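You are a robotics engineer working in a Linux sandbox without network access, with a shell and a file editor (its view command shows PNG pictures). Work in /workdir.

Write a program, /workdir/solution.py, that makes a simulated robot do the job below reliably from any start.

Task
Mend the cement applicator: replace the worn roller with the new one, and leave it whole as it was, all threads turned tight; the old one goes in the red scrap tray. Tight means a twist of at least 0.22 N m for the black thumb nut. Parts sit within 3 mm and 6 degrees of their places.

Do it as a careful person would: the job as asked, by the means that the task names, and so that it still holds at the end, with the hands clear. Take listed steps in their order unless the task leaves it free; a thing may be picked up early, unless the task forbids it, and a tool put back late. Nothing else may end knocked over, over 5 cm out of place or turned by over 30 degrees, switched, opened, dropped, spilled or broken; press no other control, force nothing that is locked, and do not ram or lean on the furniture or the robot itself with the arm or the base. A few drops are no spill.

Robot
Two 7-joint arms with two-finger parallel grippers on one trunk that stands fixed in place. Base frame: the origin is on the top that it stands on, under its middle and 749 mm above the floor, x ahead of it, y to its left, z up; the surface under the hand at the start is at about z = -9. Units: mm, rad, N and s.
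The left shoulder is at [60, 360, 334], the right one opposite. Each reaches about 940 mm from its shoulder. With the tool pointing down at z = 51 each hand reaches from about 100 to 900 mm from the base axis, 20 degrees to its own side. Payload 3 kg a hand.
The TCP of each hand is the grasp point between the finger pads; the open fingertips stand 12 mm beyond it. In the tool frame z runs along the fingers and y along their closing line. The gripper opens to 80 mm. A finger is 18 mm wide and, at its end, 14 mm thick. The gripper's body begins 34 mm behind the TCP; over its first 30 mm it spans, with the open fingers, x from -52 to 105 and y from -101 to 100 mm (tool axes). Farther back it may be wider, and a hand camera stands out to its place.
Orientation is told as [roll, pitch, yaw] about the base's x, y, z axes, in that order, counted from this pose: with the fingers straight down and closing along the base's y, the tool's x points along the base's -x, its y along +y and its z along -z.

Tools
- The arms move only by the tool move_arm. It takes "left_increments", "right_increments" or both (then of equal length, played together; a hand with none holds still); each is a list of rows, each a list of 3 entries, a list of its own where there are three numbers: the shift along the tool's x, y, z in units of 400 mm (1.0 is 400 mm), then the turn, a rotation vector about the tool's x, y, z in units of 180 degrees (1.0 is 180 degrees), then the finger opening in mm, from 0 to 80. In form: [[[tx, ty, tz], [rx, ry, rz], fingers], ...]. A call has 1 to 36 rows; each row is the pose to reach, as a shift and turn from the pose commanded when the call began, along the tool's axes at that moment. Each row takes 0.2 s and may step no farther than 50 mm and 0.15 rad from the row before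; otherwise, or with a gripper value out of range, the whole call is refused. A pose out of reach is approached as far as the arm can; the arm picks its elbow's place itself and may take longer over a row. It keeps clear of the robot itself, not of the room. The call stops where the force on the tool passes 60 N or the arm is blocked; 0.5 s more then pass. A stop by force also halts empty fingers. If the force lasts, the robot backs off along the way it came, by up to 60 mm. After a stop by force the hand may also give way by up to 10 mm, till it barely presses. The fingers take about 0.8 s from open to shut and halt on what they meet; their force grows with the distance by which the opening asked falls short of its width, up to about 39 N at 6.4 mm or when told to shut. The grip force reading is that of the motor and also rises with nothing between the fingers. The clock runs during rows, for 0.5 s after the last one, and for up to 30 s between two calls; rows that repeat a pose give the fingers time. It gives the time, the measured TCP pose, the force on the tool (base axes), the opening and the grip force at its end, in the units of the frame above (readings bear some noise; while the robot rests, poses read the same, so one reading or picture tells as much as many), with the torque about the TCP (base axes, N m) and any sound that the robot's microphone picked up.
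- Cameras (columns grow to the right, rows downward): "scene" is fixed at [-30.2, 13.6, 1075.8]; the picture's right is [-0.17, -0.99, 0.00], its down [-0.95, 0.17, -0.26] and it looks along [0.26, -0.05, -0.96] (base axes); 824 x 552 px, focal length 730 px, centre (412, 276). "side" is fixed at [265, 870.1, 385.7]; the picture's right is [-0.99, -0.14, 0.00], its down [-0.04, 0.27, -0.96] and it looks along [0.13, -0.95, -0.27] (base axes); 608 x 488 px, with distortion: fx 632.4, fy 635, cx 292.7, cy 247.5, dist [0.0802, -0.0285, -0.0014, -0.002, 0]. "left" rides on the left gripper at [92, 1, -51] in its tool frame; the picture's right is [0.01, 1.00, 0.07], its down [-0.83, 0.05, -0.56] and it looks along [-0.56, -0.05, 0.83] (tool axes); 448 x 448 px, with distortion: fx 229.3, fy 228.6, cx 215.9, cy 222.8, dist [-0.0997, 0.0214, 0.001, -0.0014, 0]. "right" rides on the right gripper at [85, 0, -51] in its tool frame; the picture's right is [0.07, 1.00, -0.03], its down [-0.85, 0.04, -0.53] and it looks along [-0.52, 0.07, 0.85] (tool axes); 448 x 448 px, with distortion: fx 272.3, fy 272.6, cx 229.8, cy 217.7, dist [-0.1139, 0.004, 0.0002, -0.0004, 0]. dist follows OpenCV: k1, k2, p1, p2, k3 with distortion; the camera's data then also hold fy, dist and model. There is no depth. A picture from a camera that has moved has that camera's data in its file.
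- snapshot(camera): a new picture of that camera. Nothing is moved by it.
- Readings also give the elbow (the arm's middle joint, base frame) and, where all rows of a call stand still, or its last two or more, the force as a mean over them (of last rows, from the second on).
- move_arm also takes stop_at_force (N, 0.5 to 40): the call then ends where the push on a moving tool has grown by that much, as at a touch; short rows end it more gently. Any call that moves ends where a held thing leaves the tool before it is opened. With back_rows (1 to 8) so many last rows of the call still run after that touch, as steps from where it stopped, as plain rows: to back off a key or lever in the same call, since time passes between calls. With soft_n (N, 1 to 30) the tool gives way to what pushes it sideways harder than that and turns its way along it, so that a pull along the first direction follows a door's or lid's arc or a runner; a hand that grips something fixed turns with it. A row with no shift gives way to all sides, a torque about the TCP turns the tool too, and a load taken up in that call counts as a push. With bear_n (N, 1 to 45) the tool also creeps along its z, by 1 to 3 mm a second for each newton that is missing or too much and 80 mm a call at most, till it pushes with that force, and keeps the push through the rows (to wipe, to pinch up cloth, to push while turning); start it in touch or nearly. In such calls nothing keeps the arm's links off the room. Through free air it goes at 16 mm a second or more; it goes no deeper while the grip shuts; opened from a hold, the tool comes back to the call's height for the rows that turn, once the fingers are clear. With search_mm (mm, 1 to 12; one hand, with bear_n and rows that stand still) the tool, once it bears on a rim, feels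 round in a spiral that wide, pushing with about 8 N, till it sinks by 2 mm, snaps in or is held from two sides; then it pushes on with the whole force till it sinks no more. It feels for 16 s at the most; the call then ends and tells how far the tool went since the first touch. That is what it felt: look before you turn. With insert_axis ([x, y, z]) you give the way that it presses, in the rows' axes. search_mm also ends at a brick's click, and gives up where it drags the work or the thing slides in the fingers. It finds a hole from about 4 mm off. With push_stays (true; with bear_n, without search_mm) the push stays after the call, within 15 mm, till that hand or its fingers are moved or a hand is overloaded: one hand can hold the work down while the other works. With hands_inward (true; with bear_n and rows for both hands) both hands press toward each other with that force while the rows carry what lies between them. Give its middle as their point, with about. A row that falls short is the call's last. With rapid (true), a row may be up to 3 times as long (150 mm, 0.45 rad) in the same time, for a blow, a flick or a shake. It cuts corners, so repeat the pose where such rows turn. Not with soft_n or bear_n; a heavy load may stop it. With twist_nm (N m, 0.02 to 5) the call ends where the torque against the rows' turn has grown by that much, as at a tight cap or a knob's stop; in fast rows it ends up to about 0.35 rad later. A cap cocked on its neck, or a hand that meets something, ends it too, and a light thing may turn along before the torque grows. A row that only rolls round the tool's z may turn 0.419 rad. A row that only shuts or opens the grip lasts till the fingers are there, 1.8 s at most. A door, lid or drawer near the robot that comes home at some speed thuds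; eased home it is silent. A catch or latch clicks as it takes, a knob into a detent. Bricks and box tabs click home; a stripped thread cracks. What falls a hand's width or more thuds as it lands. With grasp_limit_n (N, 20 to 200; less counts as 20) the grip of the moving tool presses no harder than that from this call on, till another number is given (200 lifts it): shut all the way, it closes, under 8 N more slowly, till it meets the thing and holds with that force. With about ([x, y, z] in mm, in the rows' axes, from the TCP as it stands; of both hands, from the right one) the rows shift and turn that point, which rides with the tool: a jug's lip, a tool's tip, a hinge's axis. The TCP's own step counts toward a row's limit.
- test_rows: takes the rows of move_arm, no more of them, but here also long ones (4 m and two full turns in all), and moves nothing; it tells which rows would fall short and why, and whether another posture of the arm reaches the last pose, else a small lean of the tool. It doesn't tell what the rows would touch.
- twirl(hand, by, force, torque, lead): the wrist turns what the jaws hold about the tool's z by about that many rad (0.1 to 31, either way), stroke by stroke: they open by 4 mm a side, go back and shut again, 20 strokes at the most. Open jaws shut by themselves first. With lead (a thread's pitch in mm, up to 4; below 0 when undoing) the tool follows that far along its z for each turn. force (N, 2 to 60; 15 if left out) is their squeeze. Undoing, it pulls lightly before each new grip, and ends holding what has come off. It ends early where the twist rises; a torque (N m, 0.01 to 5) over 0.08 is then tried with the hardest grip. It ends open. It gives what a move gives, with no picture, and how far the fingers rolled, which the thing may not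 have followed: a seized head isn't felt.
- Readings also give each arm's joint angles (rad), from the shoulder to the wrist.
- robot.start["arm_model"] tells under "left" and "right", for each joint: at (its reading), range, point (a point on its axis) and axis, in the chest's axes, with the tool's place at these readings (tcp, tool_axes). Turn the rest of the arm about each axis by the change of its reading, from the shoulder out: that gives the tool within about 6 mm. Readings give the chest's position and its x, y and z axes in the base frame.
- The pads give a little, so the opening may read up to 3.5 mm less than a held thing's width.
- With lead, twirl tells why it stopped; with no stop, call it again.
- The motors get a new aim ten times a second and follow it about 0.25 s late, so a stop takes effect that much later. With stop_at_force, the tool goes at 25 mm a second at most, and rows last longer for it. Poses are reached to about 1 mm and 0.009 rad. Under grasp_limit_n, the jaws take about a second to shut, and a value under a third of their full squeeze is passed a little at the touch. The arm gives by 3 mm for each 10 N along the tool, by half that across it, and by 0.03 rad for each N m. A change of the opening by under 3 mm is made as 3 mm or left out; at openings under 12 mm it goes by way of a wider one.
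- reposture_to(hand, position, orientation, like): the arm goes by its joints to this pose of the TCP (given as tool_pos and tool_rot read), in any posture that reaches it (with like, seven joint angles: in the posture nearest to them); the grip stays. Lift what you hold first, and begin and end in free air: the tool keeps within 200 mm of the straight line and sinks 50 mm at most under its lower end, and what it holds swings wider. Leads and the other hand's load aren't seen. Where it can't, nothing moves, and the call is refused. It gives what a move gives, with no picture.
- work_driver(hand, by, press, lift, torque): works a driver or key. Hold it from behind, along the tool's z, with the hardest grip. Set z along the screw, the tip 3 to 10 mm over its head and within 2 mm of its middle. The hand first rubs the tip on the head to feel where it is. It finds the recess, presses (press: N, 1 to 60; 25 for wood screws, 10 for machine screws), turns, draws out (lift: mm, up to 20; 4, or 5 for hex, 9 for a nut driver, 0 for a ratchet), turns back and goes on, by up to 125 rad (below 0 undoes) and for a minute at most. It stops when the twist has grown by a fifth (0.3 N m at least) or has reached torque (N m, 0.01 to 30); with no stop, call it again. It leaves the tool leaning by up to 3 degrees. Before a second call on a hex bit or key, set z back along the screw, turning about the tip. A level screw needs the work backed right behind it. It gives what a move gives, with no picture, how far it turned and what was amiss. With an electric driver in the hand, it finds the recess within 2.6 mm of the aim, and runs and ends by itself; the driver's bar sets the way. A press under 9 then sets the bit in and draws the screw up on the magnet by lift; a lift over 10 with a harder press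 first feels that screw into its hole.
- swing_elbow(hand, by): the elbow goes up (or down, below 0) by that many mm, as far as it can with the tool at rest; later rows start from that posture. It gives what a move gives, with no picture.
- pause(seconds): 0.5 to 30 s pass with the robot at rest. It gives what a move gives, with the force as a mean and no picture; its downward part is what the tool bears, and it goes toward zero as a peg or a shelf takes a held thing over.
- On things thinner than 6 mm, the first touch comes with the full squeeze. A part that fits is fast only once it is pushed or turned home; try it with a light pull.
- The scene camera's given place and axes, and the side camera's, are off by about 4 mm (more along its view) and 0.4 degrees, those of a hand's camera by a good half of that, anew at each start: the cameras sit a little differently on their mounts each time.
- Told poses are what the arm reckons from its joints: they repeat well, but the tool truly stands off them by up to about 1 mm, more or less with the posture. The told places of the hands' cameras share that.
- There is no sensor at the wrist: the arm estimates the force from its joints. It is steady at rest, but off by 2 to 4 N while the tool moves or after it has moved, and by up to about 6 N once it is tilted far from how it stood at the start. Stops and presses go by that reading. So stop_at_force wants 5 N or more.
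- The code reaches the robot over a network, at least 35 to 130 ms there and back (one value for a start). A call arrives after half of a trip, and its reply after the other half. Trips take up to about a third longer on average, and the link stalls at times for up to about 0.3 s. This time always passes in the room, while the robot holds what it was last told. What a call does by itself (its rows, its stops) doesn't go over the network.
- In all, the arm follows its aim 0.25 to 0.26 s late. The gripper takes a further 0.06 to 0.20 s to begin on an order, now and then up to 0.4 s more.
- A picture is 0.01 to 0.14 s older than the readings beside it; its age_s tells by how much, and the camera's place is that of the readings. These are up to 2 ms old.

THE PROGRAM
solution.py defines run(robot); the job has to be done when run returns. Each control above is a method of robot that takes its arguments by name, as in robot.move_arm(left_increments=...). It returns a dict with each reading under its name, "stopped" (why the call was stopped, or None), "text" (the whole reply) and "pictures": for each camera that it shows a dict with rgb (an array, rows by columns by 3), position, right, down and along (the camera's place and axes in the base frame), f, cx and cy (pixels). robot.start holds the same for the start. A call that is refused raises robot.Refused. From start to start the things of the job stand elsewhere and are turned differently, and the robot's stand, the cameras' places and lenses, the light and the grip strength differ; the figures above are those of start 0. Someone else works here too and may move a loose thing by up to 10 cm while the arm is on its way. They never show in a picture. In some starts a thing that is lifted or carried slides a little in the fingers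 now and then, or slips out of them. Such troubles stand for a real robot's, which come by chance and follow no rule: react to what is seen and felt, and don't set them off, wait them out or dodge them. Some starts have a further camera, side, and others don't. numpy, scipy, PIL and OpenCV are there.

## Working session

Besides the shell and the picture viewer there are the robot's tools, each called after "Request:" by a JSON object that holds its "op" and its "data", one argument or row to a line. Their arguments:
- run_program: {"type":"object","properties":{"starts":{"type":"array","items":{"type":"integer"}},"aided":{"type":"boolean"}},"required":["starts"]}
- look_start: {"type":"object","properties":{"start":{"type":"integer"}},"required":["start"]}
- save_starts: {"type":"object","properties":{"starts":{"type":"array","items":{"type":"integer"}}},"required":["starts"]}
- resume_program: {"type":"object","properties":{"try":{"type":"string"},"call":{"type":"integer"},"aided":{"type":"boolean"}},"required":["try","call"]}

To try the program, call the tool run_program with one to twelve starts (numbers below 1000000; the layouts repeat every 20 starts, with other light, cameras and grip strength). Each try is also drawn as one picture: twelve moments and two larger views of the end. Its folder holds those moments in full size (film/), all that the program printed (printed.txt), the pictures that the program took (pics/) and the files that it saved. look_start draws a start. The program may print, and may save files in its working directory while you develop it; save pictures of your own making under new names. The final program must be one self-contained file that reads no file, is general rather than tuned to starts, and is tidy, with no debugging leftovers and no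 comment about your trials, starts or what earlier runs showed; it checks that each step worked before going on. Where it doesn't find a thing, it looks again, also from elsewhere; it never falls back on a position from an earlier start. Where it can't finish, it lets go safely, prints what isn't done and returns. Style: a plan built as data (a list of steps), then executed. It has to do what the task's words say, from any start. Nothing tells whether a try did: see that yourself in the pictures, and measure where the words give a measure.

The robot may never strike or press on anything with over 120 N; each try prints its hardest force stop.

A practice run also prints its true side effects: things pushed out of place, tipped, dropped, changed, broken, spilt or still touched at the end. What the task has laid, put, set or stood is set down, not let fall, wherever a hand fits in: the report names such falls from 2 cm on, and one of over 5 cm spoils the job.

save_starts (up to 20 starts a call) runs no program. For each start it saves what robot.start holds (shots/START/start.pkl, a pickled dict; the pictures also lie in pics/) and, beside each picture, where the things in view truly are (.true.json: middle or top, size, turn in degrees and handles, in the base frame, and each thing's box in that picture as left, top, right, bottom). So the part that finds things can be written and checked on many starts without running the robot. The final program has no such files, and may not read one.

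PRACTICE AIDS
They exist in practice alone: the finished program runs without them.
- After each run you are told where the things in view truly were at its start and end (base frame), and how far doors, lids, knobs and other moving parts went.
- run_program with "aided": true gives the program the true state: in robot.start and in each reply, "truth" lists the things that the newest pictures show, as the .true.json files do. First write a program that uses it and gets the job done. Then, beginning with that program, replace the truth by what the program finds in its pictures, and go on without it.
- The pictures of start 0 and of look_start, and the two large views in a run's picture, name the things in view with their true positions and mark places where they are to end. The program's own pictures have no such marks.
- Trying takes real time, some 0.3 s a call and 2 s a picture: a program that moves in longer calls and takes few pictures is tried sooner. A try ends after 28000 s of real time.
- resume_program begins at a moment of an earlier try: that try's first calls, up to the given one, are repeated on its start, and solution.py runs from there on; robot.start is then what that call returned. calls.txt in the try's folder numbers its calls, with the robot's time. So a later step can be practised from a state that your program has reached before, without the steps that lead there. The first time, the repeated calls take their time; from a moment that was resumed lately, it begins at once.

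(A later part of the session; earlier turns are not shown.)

View /workdir/v/m.png

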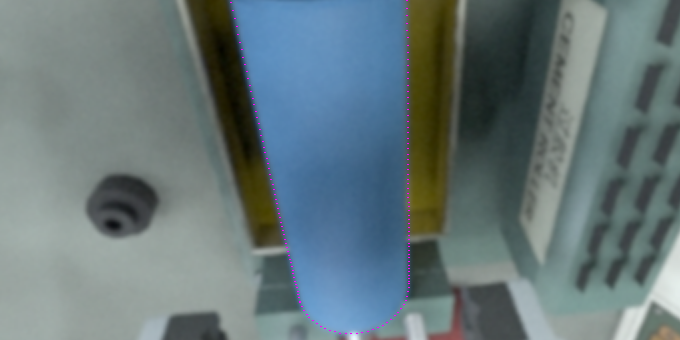

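```bash
cd /workdir && wc -l src/*.py && cat build.sh && cat src/e_job.py
```

```text
   82 src/a_head.py
  133 src/b_shapes.py
  256 src/c_vision.py
  419 src/c_w_parts.py
  250 src/d_arm.py
  716 src/e_job.py
 1856 total
#!/bin/bash
cd /workdir; cat src/a_head.py src/b_shapes.py src/c_vision.py src/c_w_parts.py src/d_arm.py src/e_job.py > solution.py
[ "$1" = final ] || cat devtail.py >> solution.py
python3 -m py_compile solution.py; date
# ---------------------------------------------------------------- the job

OVERVIEWS = ((440, 380), (430, 130), (400, -60))    # for the left hand; mirrored for the right
CLOSE_VIEWS = (                                     # x, y, z, yaw and pitch over the applicator
    (20, 0, 215, 0, 0.5), (15, -74, 135, 0, 0), (15, 74, 135, 0, 0), (0, 0, 190, -0.8, 0),
    (0, -10, 200, -1.57, 0.4), (0, 60, 140, -1.57, 0), (0, 0, 185, -2.4, 0), (0, 50, 150, -3.1, 0))
SEEN = 0.5              # least mark at which a part counts as seen where it is expected
FOUND = 0.7             # and anywhere else
HOME = 1.3              # how far over its seat a part may seem to be and still count as on it
TWISTS = (0.42,) * 6 + (0.33,) * 3      # N m asked of a nut; less at last, for pads that slip


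class Repair:
    """What is known of the bench, and the steps that the plan is made of."""

    def __init__(self, robot):
        self.robot = robot
        self.arms = {name: Arm(robot, name) for name in HANDS}
        self.parts = make_parts()
        self.frame = None
        self.tray = None
        self.furniture = {}

    @property
    def scale(self):
        return length(self.frame[:3, 0])

    @property
    def floor(self):
        return self.frame[2, 3]

    def other(self, arm):
        return next(other for other in self.arms.values() if other is not arm)

    def use(self, hand):
        """The arm, with the other one out of its way."""
        arm = self.arms[hand]
        self.other(arm).park()
        return arm

    def neighbours(self, part):
        return [(other.shape, other.pose) for other in self.parts.values()
                if other is not part and other.state not in ("lost", "held")]

    def bodies_round(self, part):
        return [(FRAME, self.frame), *self.neighbours(part), *self.furniture.values()]

    def screens_round(self, part):
        return [body for body in self.bodies_round(part) if body[0] is not LEAFLET]

    # ------------------------------------------------------------ looking

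    def overview(self, arm, x, y):
        return arm.look_from(tool_pose((x, y * arm.side, 400), 0, 0.55))

    def views_over(self, arm, point):
        """Three views from above, from either side of the point and from beyond it."""
        reach, bearing = arm.polar(tool_pose(point, 0))[:2]
        views = []
        for farther, sideways in ((20, -75), (110, 0), (20, 75)):
            out = np.clip(reach + farther, 310 + farther / 2, 720)
            views.append(arm.look_from(
                arm.from_polar([out, bearing + sideways / out, 220, 0, 0, 0.5, 0])))
        return views

    def views_beside(self, arm, point):
        """Three close, slanting views from round the point."""
        reach, bearing, height = arm.polar(tool_pose(point, 0))[:3]
        return [arm.look_from(arm.from_polar([max(reach, 290), bearing, height + 100, wrist, 0, 0, 0]))
                for wrist in (1.2, -0.5, -2.2)]

    def is_possible(self, part, pose):
        """Whether the part could lie there: not in another thing's place, nor in mid-air."""
        half = 90 if part.shape is ROLLER else 0
        spine = apply(pose, grid(-half, half, 0, 0, 5)) + [0, 0, 10]
        height = part.corners(pose)[:, 2].min() - self.floor
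        highest = (130 if gap_between(part.corners(pose), [(HULL, self.frame)]) < 20 else
                   9 if part.shape is NUT else 45)
        return (-5 < height < highest
                and gap_between(spine, [(FRAME, self.frame), self.furniture["stand"]]) > -2
                and all(length(place_of(pose - body)) > 12 for _, body in self.neighbours(part)))

    def examine(self, arm, part, point, clues):
        """Look closely for the part near the point, any way up.  Gives (mark, pose, views)."""
        over, others = self.views_over(arm, point), self.screens_round(part)
        views = over if part.shape is ROLLER else over[1:2] + self.views_beside(arm, point)
        close = [clue(view, part) for view in views]
        guesses = rough_poses(clues + close, part, point, self.frame, others)
        guesses += [pose for pose in (part.pose, self.frame @ part.seat)
                    if pose is not None and length(place_of(pose) - point) < 40]
        for pose, mark in fit_fallen(close, part, guesses, self.floor, others):
            unseen = sum(not view.sample(mask, apply(pose, [[0, 0, 0]]))[1] for view, mask in close)
            if mark > SEEN and unseen < 2 and self.is_possible(part, pose):
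                return mark, level(part, pose), over + views[1:] + [view for view, _ in clues]
        return 0.0, None, []

    def leads(self, arm, part):
        """(point, clues) for the part from over the bench: by change, then by colour in the open."""
        wide, bodies = [self.overview(arm, x, y) for x, y in OVERVIEWS], self.bodies_round(part)
        alike = [(other.shape, other.pose) for other in self.parts.values()
                 if other.colour == part.colour and other.state != "lost"]
        stand = [self.furniture["stand"]] if part.colour == "black" else []
        by_change = [clue(view, part, view.changed_since(earlier) & ~view.silhouette(alike, 2)
                          | view.silhouette([(part.shape, part.pose)], 2))
                     for view, earlier in zip(wide, arm.overviews)]
        by_colour = [clue(view, part, ~view.silhouette(alike + stand, 3)) for view in wide]
        ranked = [(rank + handicap, point, clues) for handicap, clues, screens
                  in ((0, by_change, bodies), (1.5, by_colour, [*bodies, (HULL, self.frame)])) if clues
                  for rank, point in enumerate(likely_places(clues, part, self.frame, screens))]
        return [lead[1:] for lead in sorted(ranked, key=lambda lead: lead[0])]

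    def sightings(self, part):
        """What close looks at the leads show, first with the hand that had the part last."""
        for hand in sorted(HANDS, key=lambda hand: hand != part.last_hand):
            arm, tried = self.use(hand), []
            for point, clues in self.leads(arm, part):
                if all(length((point - other)[:2]) > 20 for other in tried):
                    tried.append(point)
                    yield self.examine(arm, part, point, clues)

    def search(self, part):
        """Look all over the bench; a faint match counts only for want of a better.  Gives views."""
        best_mark, best_pose, best_views = 0.0, None, []
        for mark, pose, views in self.sightings(part):
            if mark > best_mark:
                best_mark, best_pose, best_views = mark, pose, views
            if mark > FOUND:
                break
        if not best_views:
            raise Trouble(f"the {part.name} is nowhere to be seen")
        part.pose, part.state = best_pose, "loose"
        return best_views

    def locate(self, part):
        """Find a loose part: where it was last, else anywhere on the bench.  Gives views of it."""
        if part.state == "loose":
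            arm = self.use("left" if part.pose[1, 3] > 0 else "right")
            views = self.views_over(arm, place_of(part.pose))
            pose, mark = fit_part(views, part, part.pose, LYING, self.screens_round(part))
            if mark > (SEEN if part.shape is ROLLER else FOUND):
                part.pose = pose
                return views
        part.state = "lost"
        return self.search(part)

    def confirm(self, arm, part, within, least=SEEN):
        """Measure the part again from where the hand is; it has to be where it was."""
        pose, mark = fit_part([arm.look()], part, part.pose, LYING, self.screens_round(part))
        if mark < least or apart(part, pose, part.pose)[0] > within:
            part.state = "lost" if part.state == "loose" else part.state
            raise Trouble(f"the {part.name} is not where it was")
        part.pose = pose

    def measure_in_hand(self, arm):
        """Find how the held part sits in the fingers now; gives whether it could be made out."""
        part, view, tool = arm.holding, arm.look(), arm.pose
        slides = itertools.product((0, 5, -5, 10, -10), (0, 5, -5), (0, 0.2, -0.2, 0.45, -0.45))
        best, best_mark = None, 0.0
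        for x, z, pitch in sorted(slides, key=lambda slide: length(np.multiply(slide, (1, 1, 25)))):
            guess = tool @ shift(x, 0, z) @ turn(y=pitch) @ part.in_hand
            pose, mark = fit_part([view], part, guess, GRIPPED, (), tool)
            if mark > best_mark + 0.03:
                best, best_mark = pose, mark
            if best_mark > 0.76:
                break
        if best_mark < 0.45:
            arm.follow([arm.aim])
            return False
        part.in_hand = inverse(tool) @ best
        return True

    def find_tray(self, arm):
        for x, y in OVERVIEWS[1::-1] if arm.name == "right" else ((400, -200), (400, -60)):
            rough = tray_in(self.overview(arm, x, y), self.floor)
            if rough:
                self.tray = tray_in(self.overview(arm, rough[0][0, 3] + 90,
                                                  rough[0][1, 3] * arm.side), self.floor)
                if self.tray:
                    self.furniture["tray"] = tray_walls(self.tray[1]), self.tray[0]
                    return
        raise Trouble("the scrap tray is nowhere to be seen")

    def tray_is_below(self, arm):
        """Whether the tray's rim shows beside the held roller just where it was measured."""
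        view, (frame, halves) = arm.look(), self.tray
        held = [(ROLLER, arm.pose @ arm.holding.in_hand @ resize(1.1))]
        points = grid(-150, 150, -100, 100, 3)
        beyond = (np.abs(points[:, :2]) - halves).max(axis=1)
        red, seen = view.sample(view.mask("red"), apply(frame, points), held)
        inside, outside = (red[seen & (np.abs(beyond - band) < 6)] for band in (-12, 14))
        return inside.sum() > 0.7 * len(inside) and outside.sum() < 0.1 * len(outside)

    def choose_spots(self, arm, part):
        """Find the arm some bare places for the part, near its seat and with room all round."""
        arm.overviews = [self.overview(arm, x, y) for x, y in OVERVIEWS]
        part.last_hand = arm.name
        bare = np.maximum(*(view.from_above(view.mask("bench"), self.floor)
                            for view in arm.overviews[:2]))
        bare = cv2.morphologyEx(bare, cv2.MORPH_CLOSE, np.ones((3, 3)))
        for shape, pose in arm.obstacles:
            cells = apply(inverse(pose), MAP.reshape(-1, 3) + [0, 0, self.floor + 5])
            bare *= shape[0].gap_to(cells).reshape(bare.shape) > (0 if shape is HULL else 30)
        room = ndimage.distance_transform_edt(bare) * CELL
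        x, y = MAP[..., 0], MAP[..., 1]
        reach = np.linalg.norm(MAP[..., :2] - arm.shoulder, axis=2)
        cost = (np.linalg.norm(MAP - place_of(self.frame @ part.seat), axis=2)
                + 10 * np.maximum((115 if part.shape is ROLLER else 70) - room, 0)
                + 2 * np.maximum(100 - room, 0) + 2 * np.maximum(360 - reach, 0)
                + 3 * np.maximum(np.abs(y * arm.side - 190) - 210, 0)
                + 1e4 * ((reach < 320) | (reach > 600) | (x > 560) | (x < 160) | (np.abs(y) > 490)))
        arm.spots = [place + [0, 0, self.floor]
                     for _, _, place in peaks_of(-cost[None], -cost.min() - 450)[:4]]

    # ------------------------------------------------------------ handling

    def best_pose(self, part, choices, hands, clutter=None, slide=None):
        """The least awkward (arm, tool pose) of the choices that is clear and in reach, or None.
        With a `slide`, the shut hand has to be clear all along that shift."""
        firm = self.screens_round(part) + [(STUDS, self.frame)]
        leaflet = [body for body in self.bodies_round(part) if body[0] is LEAFLET]
        ranked = []
        for awkward, tool in choices:
            if slide is None:
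                in_hand = part.in_hand if part.state == "held" else inverse(tool) @ part.pose
                points = apply(tool, gripper_sweep(round(part.width(in_hand)) + 13))
            else:
                points = np.vstack([apply(tool, gripper_sweep(0)[::2]) + way
                                    for way in np.linspace(0, slide, 6)])
            gap = min(gap_between(points, firm), points[:, 2].min() - self.floor)
            to_leaflet = gap_between(points, leaflet)
            if min(gap, to_leaflet) < -0.8:
                continue
            awkward += (0.3 * max(0.0, 4 - gap) + 0.1 * max(0.0, 25 - to_leaflet)
                        + (0.04 * clutter.count(points) if clutter else 0))
            awkward += sum(2 * math.exp(-length(place_of(miss)) / 15 - length(rotation_of(miss)))
                           for miss in (inverse(bad) @ tool for bad in part.bad_grasps))
            for rank, arm in enumerate(self.arms[hand] for hand in hands):
                strain = arm.strain(tool)
                if strain < math.inf:
                    ranked.append((awkward + strain + 0.6 * rank, arm.name, tool))
        for _ in range(100 if slide is None else 20):
            if not ranked:
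                break
            _, hand, tool = min(ranked, key=lambda choice: choice[0])
            arm = self.use(hand)
            way = [shift(z=70) @ tool if arm.holding else tool @ shift(z=-70), tool]
            if slide is not None:
                way.append(shift(*slide) @ tool)
            if arm.reaches(*way) or arm.untwist() and arm.reaches(*way):
                return arm, tool
            ranked = [choice for choice in ranked if choice[1] != hand
                      or np.abs((choice[2] - tool) * [80, 80, 80, 1]).max() > 13]
        return None

    def draw_out(self, part, hands, clutter):
        """Slide a hemmed-in part into the open, with the fingertips on top; gives whether it could."""
        frame, (x, y) = self.tray
        tray = [box(-x, x, -y, y, -TRAY_RIM, 0)], frame
        if gap_between(part.skin(), [tray]) < -5:   # the tray would slide along
            return False
        shoulders = [arm.shoulder for arm in self.arms.values()]
        for way in ways_out(part, [*self.bodies_round(part), tray], clutter, shoulders)[:8]:
            choice = self.best_pose(part, touches_of(part), hands, clutter, way)
            if choice:
                break
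        else:
            return False
        arm, tool = choice
        arm.opening, part.state = 0.0, "lost"
        arm.travel(tool @ shift(z=-70))
        if arm.feel(shift(z=8) @ tool, 3):
            arm.feel(shift(z=-6) @ tool, 8, pace=1.5)
            arm.follow([arm.aim] * 3 + arm.line(arm.aim, shift(*way) @ arm.aim, 4),
< truncated lines 286-390 >
...-5) @ tool, 5 + HOME, pace=0.6)
        return arm.pose[2, 3] - tool[2, 3]

    def release(self, arm):
        """Open the fingers and draw them away; a cap on its side is tipped over as they go."""
        part = arm.holding
        part.pose, part.state = arm.pose @ part.in_hand, "loose"
        if is_held_flatwise(part, part.in_hand):
            arm.let_go(5)
            leaning = -arm.aim[2, 1] * arm.aim[:3, 1] * [1, 1, 0]
            arm.glide(arm.line(arm.aim, shift(*leaning * 24 / length(leaning)) @ arm.aim, 3))
        arm.let_go(12)
        arm.glide(arm.line(arm.aim, arm.aim @ shift(z=-65), 10))

    def set_down(self, arm):
        """Lay the held part on the arm's next spot, as nearly the right way up as the hand can."""
        part, spot = arm.holding, arm.spots[0]
        arm.spots = arm.spots[1:] + [spot]
        clutter = Clutter(arm.overviews, self.screens_round(part), spot, self.floor)
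        goals = [(awkward, part.resting(turn(z=k * math.pi / 6) @ lean @ part.in_hand, spot))
                 for awkward, lean in ways_to_lay(part, part.in_hand) for k in range(12)]
        goals = [(awkward + 0.04 * clutter.count(part.corners(goal)), goal) for awkward, goal in goals
                 if gap_between(part.corners(goal), self.bodies_round(part)) > 10]
        self.carry(arm, goals, 35, clutter)
        self.measure_in_hand(arm)
        hanging = arm.aim @ part.in_hand
        goal = part.resting(hanging, (*hanging[:2, 3], self.floor))
        if self.lower(arm, goal) > 5:
            arm.rise(40)
            raise Trouble(f"something lies where the {part.name} was to go")
        self.release(arm)
        if part.shape is ROLLER or tilt_of(part, goal) > 0.1 or arm.aim[2, 2] > -0.9:
            part.state = "lost"
        else:
            part.pose = part.resting(turn(z=heading_of(goal)) @ resize(self.scale),
                                     (*part.pose[:2, 3], self.floor))
            self.confirm(arm, part, 6)

    # ------------------------------------------------------------ nuts

    def go_to_nut(self, arm, nut, way):
        """Shut the fingers on a nut on its stud, for a stroke; gives its height over its seat."""
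        seat = arm.frame @ nut.seat
        near = length(place_of(arm.pose) - place_of(seat)) < 30
        yaw = arm.stroke_yaw(place_of(seat), way)
        arm.set_jaws(nut.width(seat) + 14)
        if near:
            arm.roll_to(tool_pose((*seat[:2, 3], arm.aim[2, 3]), yaw))
        else:
            arm.travel(tool_pose(place_of(seat) + [0, 0, 55], yaw))
        view, others = arm.look(), self.screens_round(nut)
        pose, mark = max((fit_part([view], nut, shift(z=z) @ seat, ON_STUD, others)
                          for z in (0, 4, 8, 12)), key=lambda fit: fit[1])
        if mark < 0.4:
            nut.state = "lost"
            raise Trouble(f"the {nut.name} is not on its stud")
        height = pose[2, 3] - seat[2, 3]
        nut.pose = shift(z=height) @ seat
        tool = tool_pose(place_of(nut.pose) + [0, 0, NUT_GRIP], yaw)
        if not arm.feel(tool, 2.5):
            raise Trouble(f"the hand met something on its way to the {nut.name}")
        arm.set_jaws(0)
        return height

    def spin_off(self, arm, nut):
        """Undo the nut stroke by stroke until a light pull lifts it."""
        for _ in range(20):
            height = self.go_to_nut(arm, nut, OFF)
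            arm.screw(OFF * STROKE, 0.14, stop_at_force=30)
            before = arm.pose[2, 3]
            if height > 0.6 * NUT_TRAVEL:
                arm.feel(shift(z=8) @ arm.aim, 2, pace=1, force=11)
            if arm.pose[2, 3] - before > 2.5:
                nut.pose = arm.pose @ DOWN @ shift(z=-NUT_GRIP) @ resize(self.scale)
                return self.take_up(arm, nut)
        raise Trouble(f"the {nut.name} does not come off")

    def start_nut(self, nut):
        """Set the nut square on the tip of its stud and give it a first turn."""
        arm = self.fetch(nut)
        tip = apply(arm.frame @ nut.seat, [0, 0, NUT_TRAVEL])
        yaw = heading_of(tool_pose(tip, arm.stroke_yaw(tip, ON)) @ nut.in_hand)
        goal = self.bring_over(arm, [(0.0, shift(*tip) @ turn(z=yaw) @ resize(self.scale))], 10)
        arm.set_jaws(0, force=20)   # a light grip lets the thread pull the nut into line
        if self.lower(arm, goal) > 2:
            arm.follow([arm.aim] * 3, bear_n=6, search_mm=3)
            if (arm.pose @ nut.in_hand)[2, 3] - goal[2, 3] > 2:
                arm.rise(15)
                raise Trouble(f"the {nut.name} did not find its stud")
        arm.rise(-1)
        arm.screw(ON * STROKE, 0.12, about=tip, twist_nm=0.2)
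        arm.holding, nut.state = None, "threaded"
        return arm

    def run_down(self, arm, nut):
        """Turn the nut until it stops; gives whether that was on its seat."""
        heights = [self.go_to_nut(arm, nut, ON)]
        while len(heights) < 5 or heights[-5] - heights[-1] > 1:
            stopped = arm.screw(ON * STROKE, 0.14, twist_nm=0.25)
            heights.append(self.go_to_nut(arm, nut, ON))
            if "torque" in stopped and heights[-1] < HOME:
                break
        return heights[-1] < HOME

    # ------------------------------------------------------------ the plan's steps

    def clear_away(self):
        for arm in self.arms.values():
            arm.park()

    def survey(self, hand):
        """Find the applicator and calibrate the hand's camera on it."""
        arm = self.use(hand)
        for x, y in OVERVIEWS[1:] + OVERVIEWS[:1]:
            found = applicator_sightings(self.overview(arm, x, y), self.parts)
            if found and found[0][0] > 0.5:
                break
        else:
            raise Trouble("the applicator is nowhere to be seen")
        frame, views = found[0][1], []
        for x, y, z, yaw, pitch in CLOSE_VIEWS:
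            arm.travel(rigid(frame) @ tool_pose((x, y * arm.side, z), yaw * arm.side, pitch))
            views.append(arm.look())
            if len(views) == 1:
                frame = max(found[:1] + applicator_sightings(views[0], self.parts)[:1],
                            key=lambda sighting: sighting[0])[1]
        far = [view for view, spot in zip(views, CLOSE_VIEWS) if spot[2] > 180]
        frame = fit_applicator(far, self.parts, frame, 3)[0]
        frame, eye, poses, support = fit_applicator(views, self.parts, frame, 3)
        if support < 0.7:
            raise Trouble("the applicator does not match its model")
        arm.frame, arm.eye, self.frame = frame, eye, frame
        for name, pose in poses.items():
            part = self.parts[name]
            part.pose, part.state = pose, "threaded" if part.shape is NUT else "seated"

    def map_the_bench(self):
        """Find the tray, and the leaflet's stand and the tin, which the hands keep clear of."""
        arm = self.use("right")
        self.furniture["stand"] = STAND, shift(z=self.floor)
        for x in (450, 540):
            foot, support = leaflet_in([self.overview(arm, x, y) for y in (-200, 0, 230)], self.frame)
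            if support > 0.4:
                self.furniture["leaflet"] = LEAFLET, foot @ resize(1.1)
                break
        anywhere_beyond = LEAFLET, self.frame @ shift(110) @ resize(1.3)
        obstacles = [(HULL, self.frame), self.furniture.get("leaflet", anywhere_beyond)]
        for each in self.arms.values():
            each.obstacles = obstacles
        self.find_tray(arm)
        views = [self.overview(arm, x, y) for x, y in ((600, 400), (520, 480), (600, 550))]
        tin, support = tin_in(views, self.floor, [*obstacles, self.furniture["tray"]])
        if support > 0.35:
            self.furniture["tin"] = TIN, tin @ resize(1.15)
            obstacles.append(self.furniture["tin"])

    def find(self, name):
        self.locate(self.parts[name])

    def take_off(self, name):
        """Take a nut or a cap off the applicator and set it on the bench."""
        part = self.parts[name]
        if part.state == "threaded":
            arm = self.use(part.hand)
            self.choose_spots(arm, part)
            self.spin_off(arm, part)
        elif part.state == "seated" or self.is_in_the_way(part):
            arm = self.pick(part, part.hand)
        else:
            return
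        self.set_down(arm)
        if part.state == "lost":
            self.locate(part)

    def is_in_the_way(self, part):
        """Whether a loose part lies on the applicator or in the tray."""
        self.locate(part)
        frame, halves = self.tray
        return (part.corners(part.pose)[:, 2].min() > self.floor + 4
                or np.all(np.abs(place_of(inverse(frame) @ part.pose)[:2]) < halves))

    def scrap(self, name):
        """Lay the part in the tray."""
        part, right = self.parts[name], self.use("right")
        self.find_tray(right)
        if part.state != "seated" and self.is_in_tray(part):
            return
        far, near = (self.arms[hand].polar(self.tray[0])[0] for hand in HANDS)
        arm = self.pick(part, "right" if near - 290 > (760 - far) / 2.5 else "left")
        stays_put = False
        for _ in range(4):
            bed = part.resting(self.tray[0] @ resize(self.scale),
                               apply(self.tray[0], [0, 0, TRAY_FLOOR - TRAY_RIM]))
            goals = [(3 * abs(roll), bed @ alike @ turn(x=roll))
                     for alike in turns_alike(part) for roll in (0, 0.1, -0.1, 0.2, -0.2)]
            goal = self.bring_over(self.use(arm.name), goals, 55)
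            if (stays_put or self.tray_is_below(arm)) and self.lower(arm, goal) < 6:
                break
            arm.rise(50)
            self.find_tray(self.use(self.other(arm).name))
            stays_put = length((self.tray[0] - bed)[:2, 3]) < 5
        else:
            raise Trouble(f"the {name} does not go down into the tray")
        self.release(arm)
        if not self.is_in_tray(part):
            raise Trouble(f"the {name} is not in the tray")

    def is_in_tray(self, part):
        self.locate(part)
        frame, halves = self.tray
        ends = apply(inverse(frame) @ part.pose, [[-90, 0, 0], [90, 0, 0]])
        return bool(np.all(np.abs(ends[:, :2]) < halves) and np.all(ends[:, 2] < -4))

    def seat(self, name):
        """Let the roller down into its notches, or a cap over its stud and pin."""
        part = self.parts[name]
        arm = self.fetch(part)
        seat = arm.frame @ part.seat
        clearance = (STUD_TOP - BEARING_TOP) * self.scale + (6 if part.shape is CAP else 18)
        for _ in range(3):
            goal = self.bring_over(arm, [(0.0, seat @ alike) for alike in turns_alike(part)], clearance)
            proud = self.lower(arm, goal)
            if proud > HOME:
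                arm.follow([arm.aim] * 3, bear_n=8, search_mm=3)
                proud = (arm.pose @ part.in_hand)[2, 3] - goal[2, 3]
            if proud < HOME:
                break
            arm.feel(shift(z=clearance - proud + 5) @ arm.aim, 5, force=35)
        else:
            raise Trouble(f"the {name} does not go down on its seat")
        self.release(arm)
        self.check_seat(arm, part, [arm.look()])
        part.state = "seated"

    def check_seat(self, arm, part, views):
        seat = arm.frame @ part.seat
        pose, mark = fit_part(views, part, seat, (3, 3, 3, 0.05, 0.05, 0.05),
                              self.screens_round(part))
        distance, angle = apart(part, pose, seat)
        if mark < SEEN or distance > 2.8 or angle > 0.08:
            raise Trouble(f"the {part.name} does not sit in its place")
        part.pose = seat

    def screw_on(self, name):
        """Run a nut down its stud and turn it until it has withstood the twist twice running."""
        nut = self.parts[name]
        arm = self.use(nut.hand) if nut.state == "threaded" else self.start_nut(nut)
        if not self.run_down(arm, nut):
            self.spin_off(arm, nut)
            raise Trouble(f"the {name} did not run down its thread")
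        stops = 0
        for twist in TWISTS:
            stops = stops + 1 if "torque" in arm.screw(ON * 1.2, 0.034, twist_nm=twist) else 0
            if stops == 2:
                arm.let_go(15)
                arm.rise(60)
                return
            self.go_to_nut(arm, nut, ON)
        raise Trouble(f"the {name} does not come tight")

    def inspect(self):
        """Look the mended applicator over."""
        arm = self.use("left")
        views = self.views_over(arm, place_of(arm.frame))
        for part in self.parts.values():
            if part.state == "seated":
                self.check_seat(arm, part, views)

    def recover(self):
        """Get back to empty hands in free air."""
        for arm in self.arms.values():
            if arm.opening == 0 and not arm.holding:
                arm.let_go(15)
            if arm.pose[2, 3] < CROSSING:
                arm.feel(arm.aim @ shift(z=-45), 5, pace=5, force=25)
            if arm.holding:
                self.set_down(self.use(arm.name))

    def give_up(self):
        """Put down whatever is held, if need be right where the hand is, and stand clear."""
        for last_resort in (False, True):
            try:
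                for arm in self.arms.values():
                    if last_resort and arm.holding:
                        arm.feel(shift(z=self.floor - arm.aim[2, 3]) @ arm.aim, 15)
                        self.release(arm)
                self.recover()
                return self.clear_away()
            except (Trouble, self.robot.Refused) as error:
                print(f"letting go: {error}")


PLAN = [
    (Repair.clear_away,),
    (Repair.survey, "right"),
    (Repair.map_the_bench,),
    (Repair.survey, "left"),
    (Repair.find, "new roller"),
    (Repair.take_off, "left nut"),
    (Repair.take_off, "right nut"),
    (Repair.take_off, "right cap"),
    (Repair.take_off, "left cap"),
    (Repair.scrap, "worn roller"),
    (Repair.seat, "new roller"),
    (Repair.seat, "left cap"),
    (Repair.seat, "right cap"),
    (Repair.screw_on, "right nut"),
    (Repair.screw_on, "left nut"),
    (Repair.inspect,),
    (Repair.clear_away,),
]
ATTEMPTS = 12


def describe(step):
    return " ".join([step[0].__name__.replace("_", " "), *step[1:]])


def carry_out(repair, step):
    """Try a step until it has worked; gives whether it has."""
    for attempt in range(ATTEMPTS):
        try:
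            if attempt:
                repair.recover()
            step[0](repair, *step[1:])
            return True
        except (Trouble, repair.robot.Refused) as error:
            print(f"{describe(step)}: {error}")
    return False


def run(robot):
    repair = Repair(robot)
    for number, step in enumerate(PLAN):
        if not carry_out(repair, step):
            repair.give_up()
            print("Not done:", "; ".join(describe(step) for step in PLAN[number:]))
            return
    print("The applicator is mended, and the worn roller is in the scrap tray.")
```

```bash
cd /workdir && sed -n 280,395p src/e_job.py
```

```text
        if there is no room for the fingers, or if they have failed twice."""
        if part.state == "seated":
            part.pose = self.arms[hand].frame @ part.seat
            return self.best_pose(part, grasps_of(part), (hand,))
        hands = sorted(HANDS, key=lambda name: name != hand)
        for draws in range(3):
            views = self.locate(part)
            clutter = Clutter(views, self.screens_round(part) + [(part.shape, part.pose)],
                              place_of(part.pose), self.floor)
            choice = self.best_pose(part, grasps_of(part), hands, clutter)
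            hemmed_in = not choice or not draws and len(part.bad_grasps) in (2, 4, 6)
            if draws == 2 or not hemmed_in or not self.draw_out(part, hands, clutter):
                return choice

    def pick(self, part, hand):
        """Take the part, by preference with that hand, and lift it clear."""
        choice = self.choose_grasp(part, hand)
        if not choice:
            raise Trouble(f"no grasp of the {part.name} is clear and in reach")
        arm, tool = choice
        part.bad_grasps.append(tool)
        self.choose_spots(arm, part)
        in_hand = inverse(tool) @ part.pose
        width = part.width(as_gripped(part, in_hand))
        arm.opening = part.width(in_hand) + 13
        arm.travel(tool @ shift(z=-70))
        before = part.pose
        self.confirm(arm, part, 6)
        tool = (shift(*place_of(part.pose - before)) @ tool if part.shape is NUT
                else part.pose @ inverse(in_hand))
        arm.settle(tool @ shift(z=-45))
        if arm.feel(tool, 2.0):
            arm.settle(tool)
        elif length(place_of(arm.pose - tool)) > 5:
            raise Trouble(f"the hand met something on its way to the {part.name}")
        self.confirm(arm, part, 4, least=0.3)
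        arm.set_jaws(0)
        if not -4.5 < arm.width - width < 1.5:
            arm.set_jaws(max(width, arm.width) + 13)
            raise Trouble(f"the fingers did not close on the {part.name} alone")
        self.take_up(arm, part)
        part.bad_grasps.clear()
        return arm

    def take_up(self, arm, part):
        """Lift the gripped part: a loose roller the way that the hand came, all else straight up."""
        backwards = part.shape is ROLLER and part.state == "loose"
        lifted = arm.aim @ shift(z=-40) if backwards else shift(z=35) @ arm.aim
        start, arm.holding, arm.opening, part.state = arm.aim, part, 0.0, "held"
        part.in_hand = as_gripped(part, level(part, inverse(arm.pose) @ part.pose, up=(0, 0, -1)))
        if not arm.feel(lifted, 25, force=35):
            arm.feel(start, 1, pace=1.5)
            arm.let_go(13)
            part.state = "threaded" if part.shape is NUT else "lost"
            raise Trouble(f"the {part.name} does not come up")
        if not self.measure_in_hand(arm):
            raise Trouble(f"the {part.name} cannot be made out in the fingers")

    def fetch(self, part):
        """Take the part so that it can be fitted, laying it down to turn it where need be."""
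        for _ in range(6):
            arm = self.pick(part, part.hand)
            lean, offset = tilt_of(part, DOWN @ part.in_hand), abs(part.in_hand[0, 3])
            if (lean < 0.07 and offset < 1.5 if part.shape is NUT else
                    lean < 0.35 and offset > 20 if part.shape is CAP else lean < 0.5):
                return arm
            self.set_down(arm)
        raise Trouble(f"the {part.name} will not sit right in the fingers")

    def carry(self, arm, goals, clearance, clutter=None):
        """Carry the held part over the handiest of the (awkwardness, pose) goals.  Gives it."""
        part = arm.holding
        choices = [(awkward, goal @ inverse(part.in_hand)) for awkward, goal in goals]
        choice = self.best_pose(part, choices, (arm.name,), clutter)
        if not choice:
            raise Trouble(f"no way to put the {part.name} down is clear and in reach")
        arm.travel(shift(z=clearance) @ choice[1])
        return choice[1] @ part.in_hand

    def bring_over(self, arm, goals, clearance):
        """Carry the held part over a goal, and line it up until the camera agrees.  Gives it."""
        part, goal = arm.holding, self.carry(arm, goals, clearance + 15)
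        tool = arm.aim
        for _ in range(5):
            if not self.measure_in_hand(arm):
                break
            hover = shift(z=clearance) @ goal @ inverse(part.in_hand)
            if length(rotation_of(inverse(tool) @ hover)) > 0.2:
                break
            if length(place_of(hover) - place_of(arm.aim)) < 1.0:
                return goal
            arm.settle(hover)
        raise Trouble(f"the {part.name} has shifted in the fingers")

    def lower(self, arm, goal):
        """Let the held part down until it bears; gives how far it then is over the goal."""
        tool = goal @ inverse(arm.holding.in_hand)
        if arm.feel(shift(z=2.5) @ tool, 1, pace=1.5):
            arm.feel(shift(z=-5) @ tool, 5 + HOME, pace=0.6)
        return arm.pose[2, 3] - tool[2, 3]

    def release(self, arm):
        """Open the fingers and draw them away; a cap on its side is tipped over as they go."""
        part = arm.holding
        part.pose, part.state = arm.pose @ part.in_hand, "loose"
        if is_held_flatwise(part, part.in_hand):
            arm.let_go(5)
            leaning = -arm.aim[2, 1] * arm.aim[:3, 1] * [1, 1, 0]
            arm.glide(arm.line(arm.aim, shift(*leaning * 24 / length(leaning)) @ arm.aim, 3))
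        arm.let_go(12)
        arm.glide(arm.line(arm.aim, arm.aim @ shift(z=-65), 10))

    def set_down(self, arm):
        """Lay the held part on the arm's next spot, as nearly the right way up as the hand can."""
        part, spot = arm.holding, arm.spots[0]
        arm.spots = arm.spots[1:] + [spot]
```

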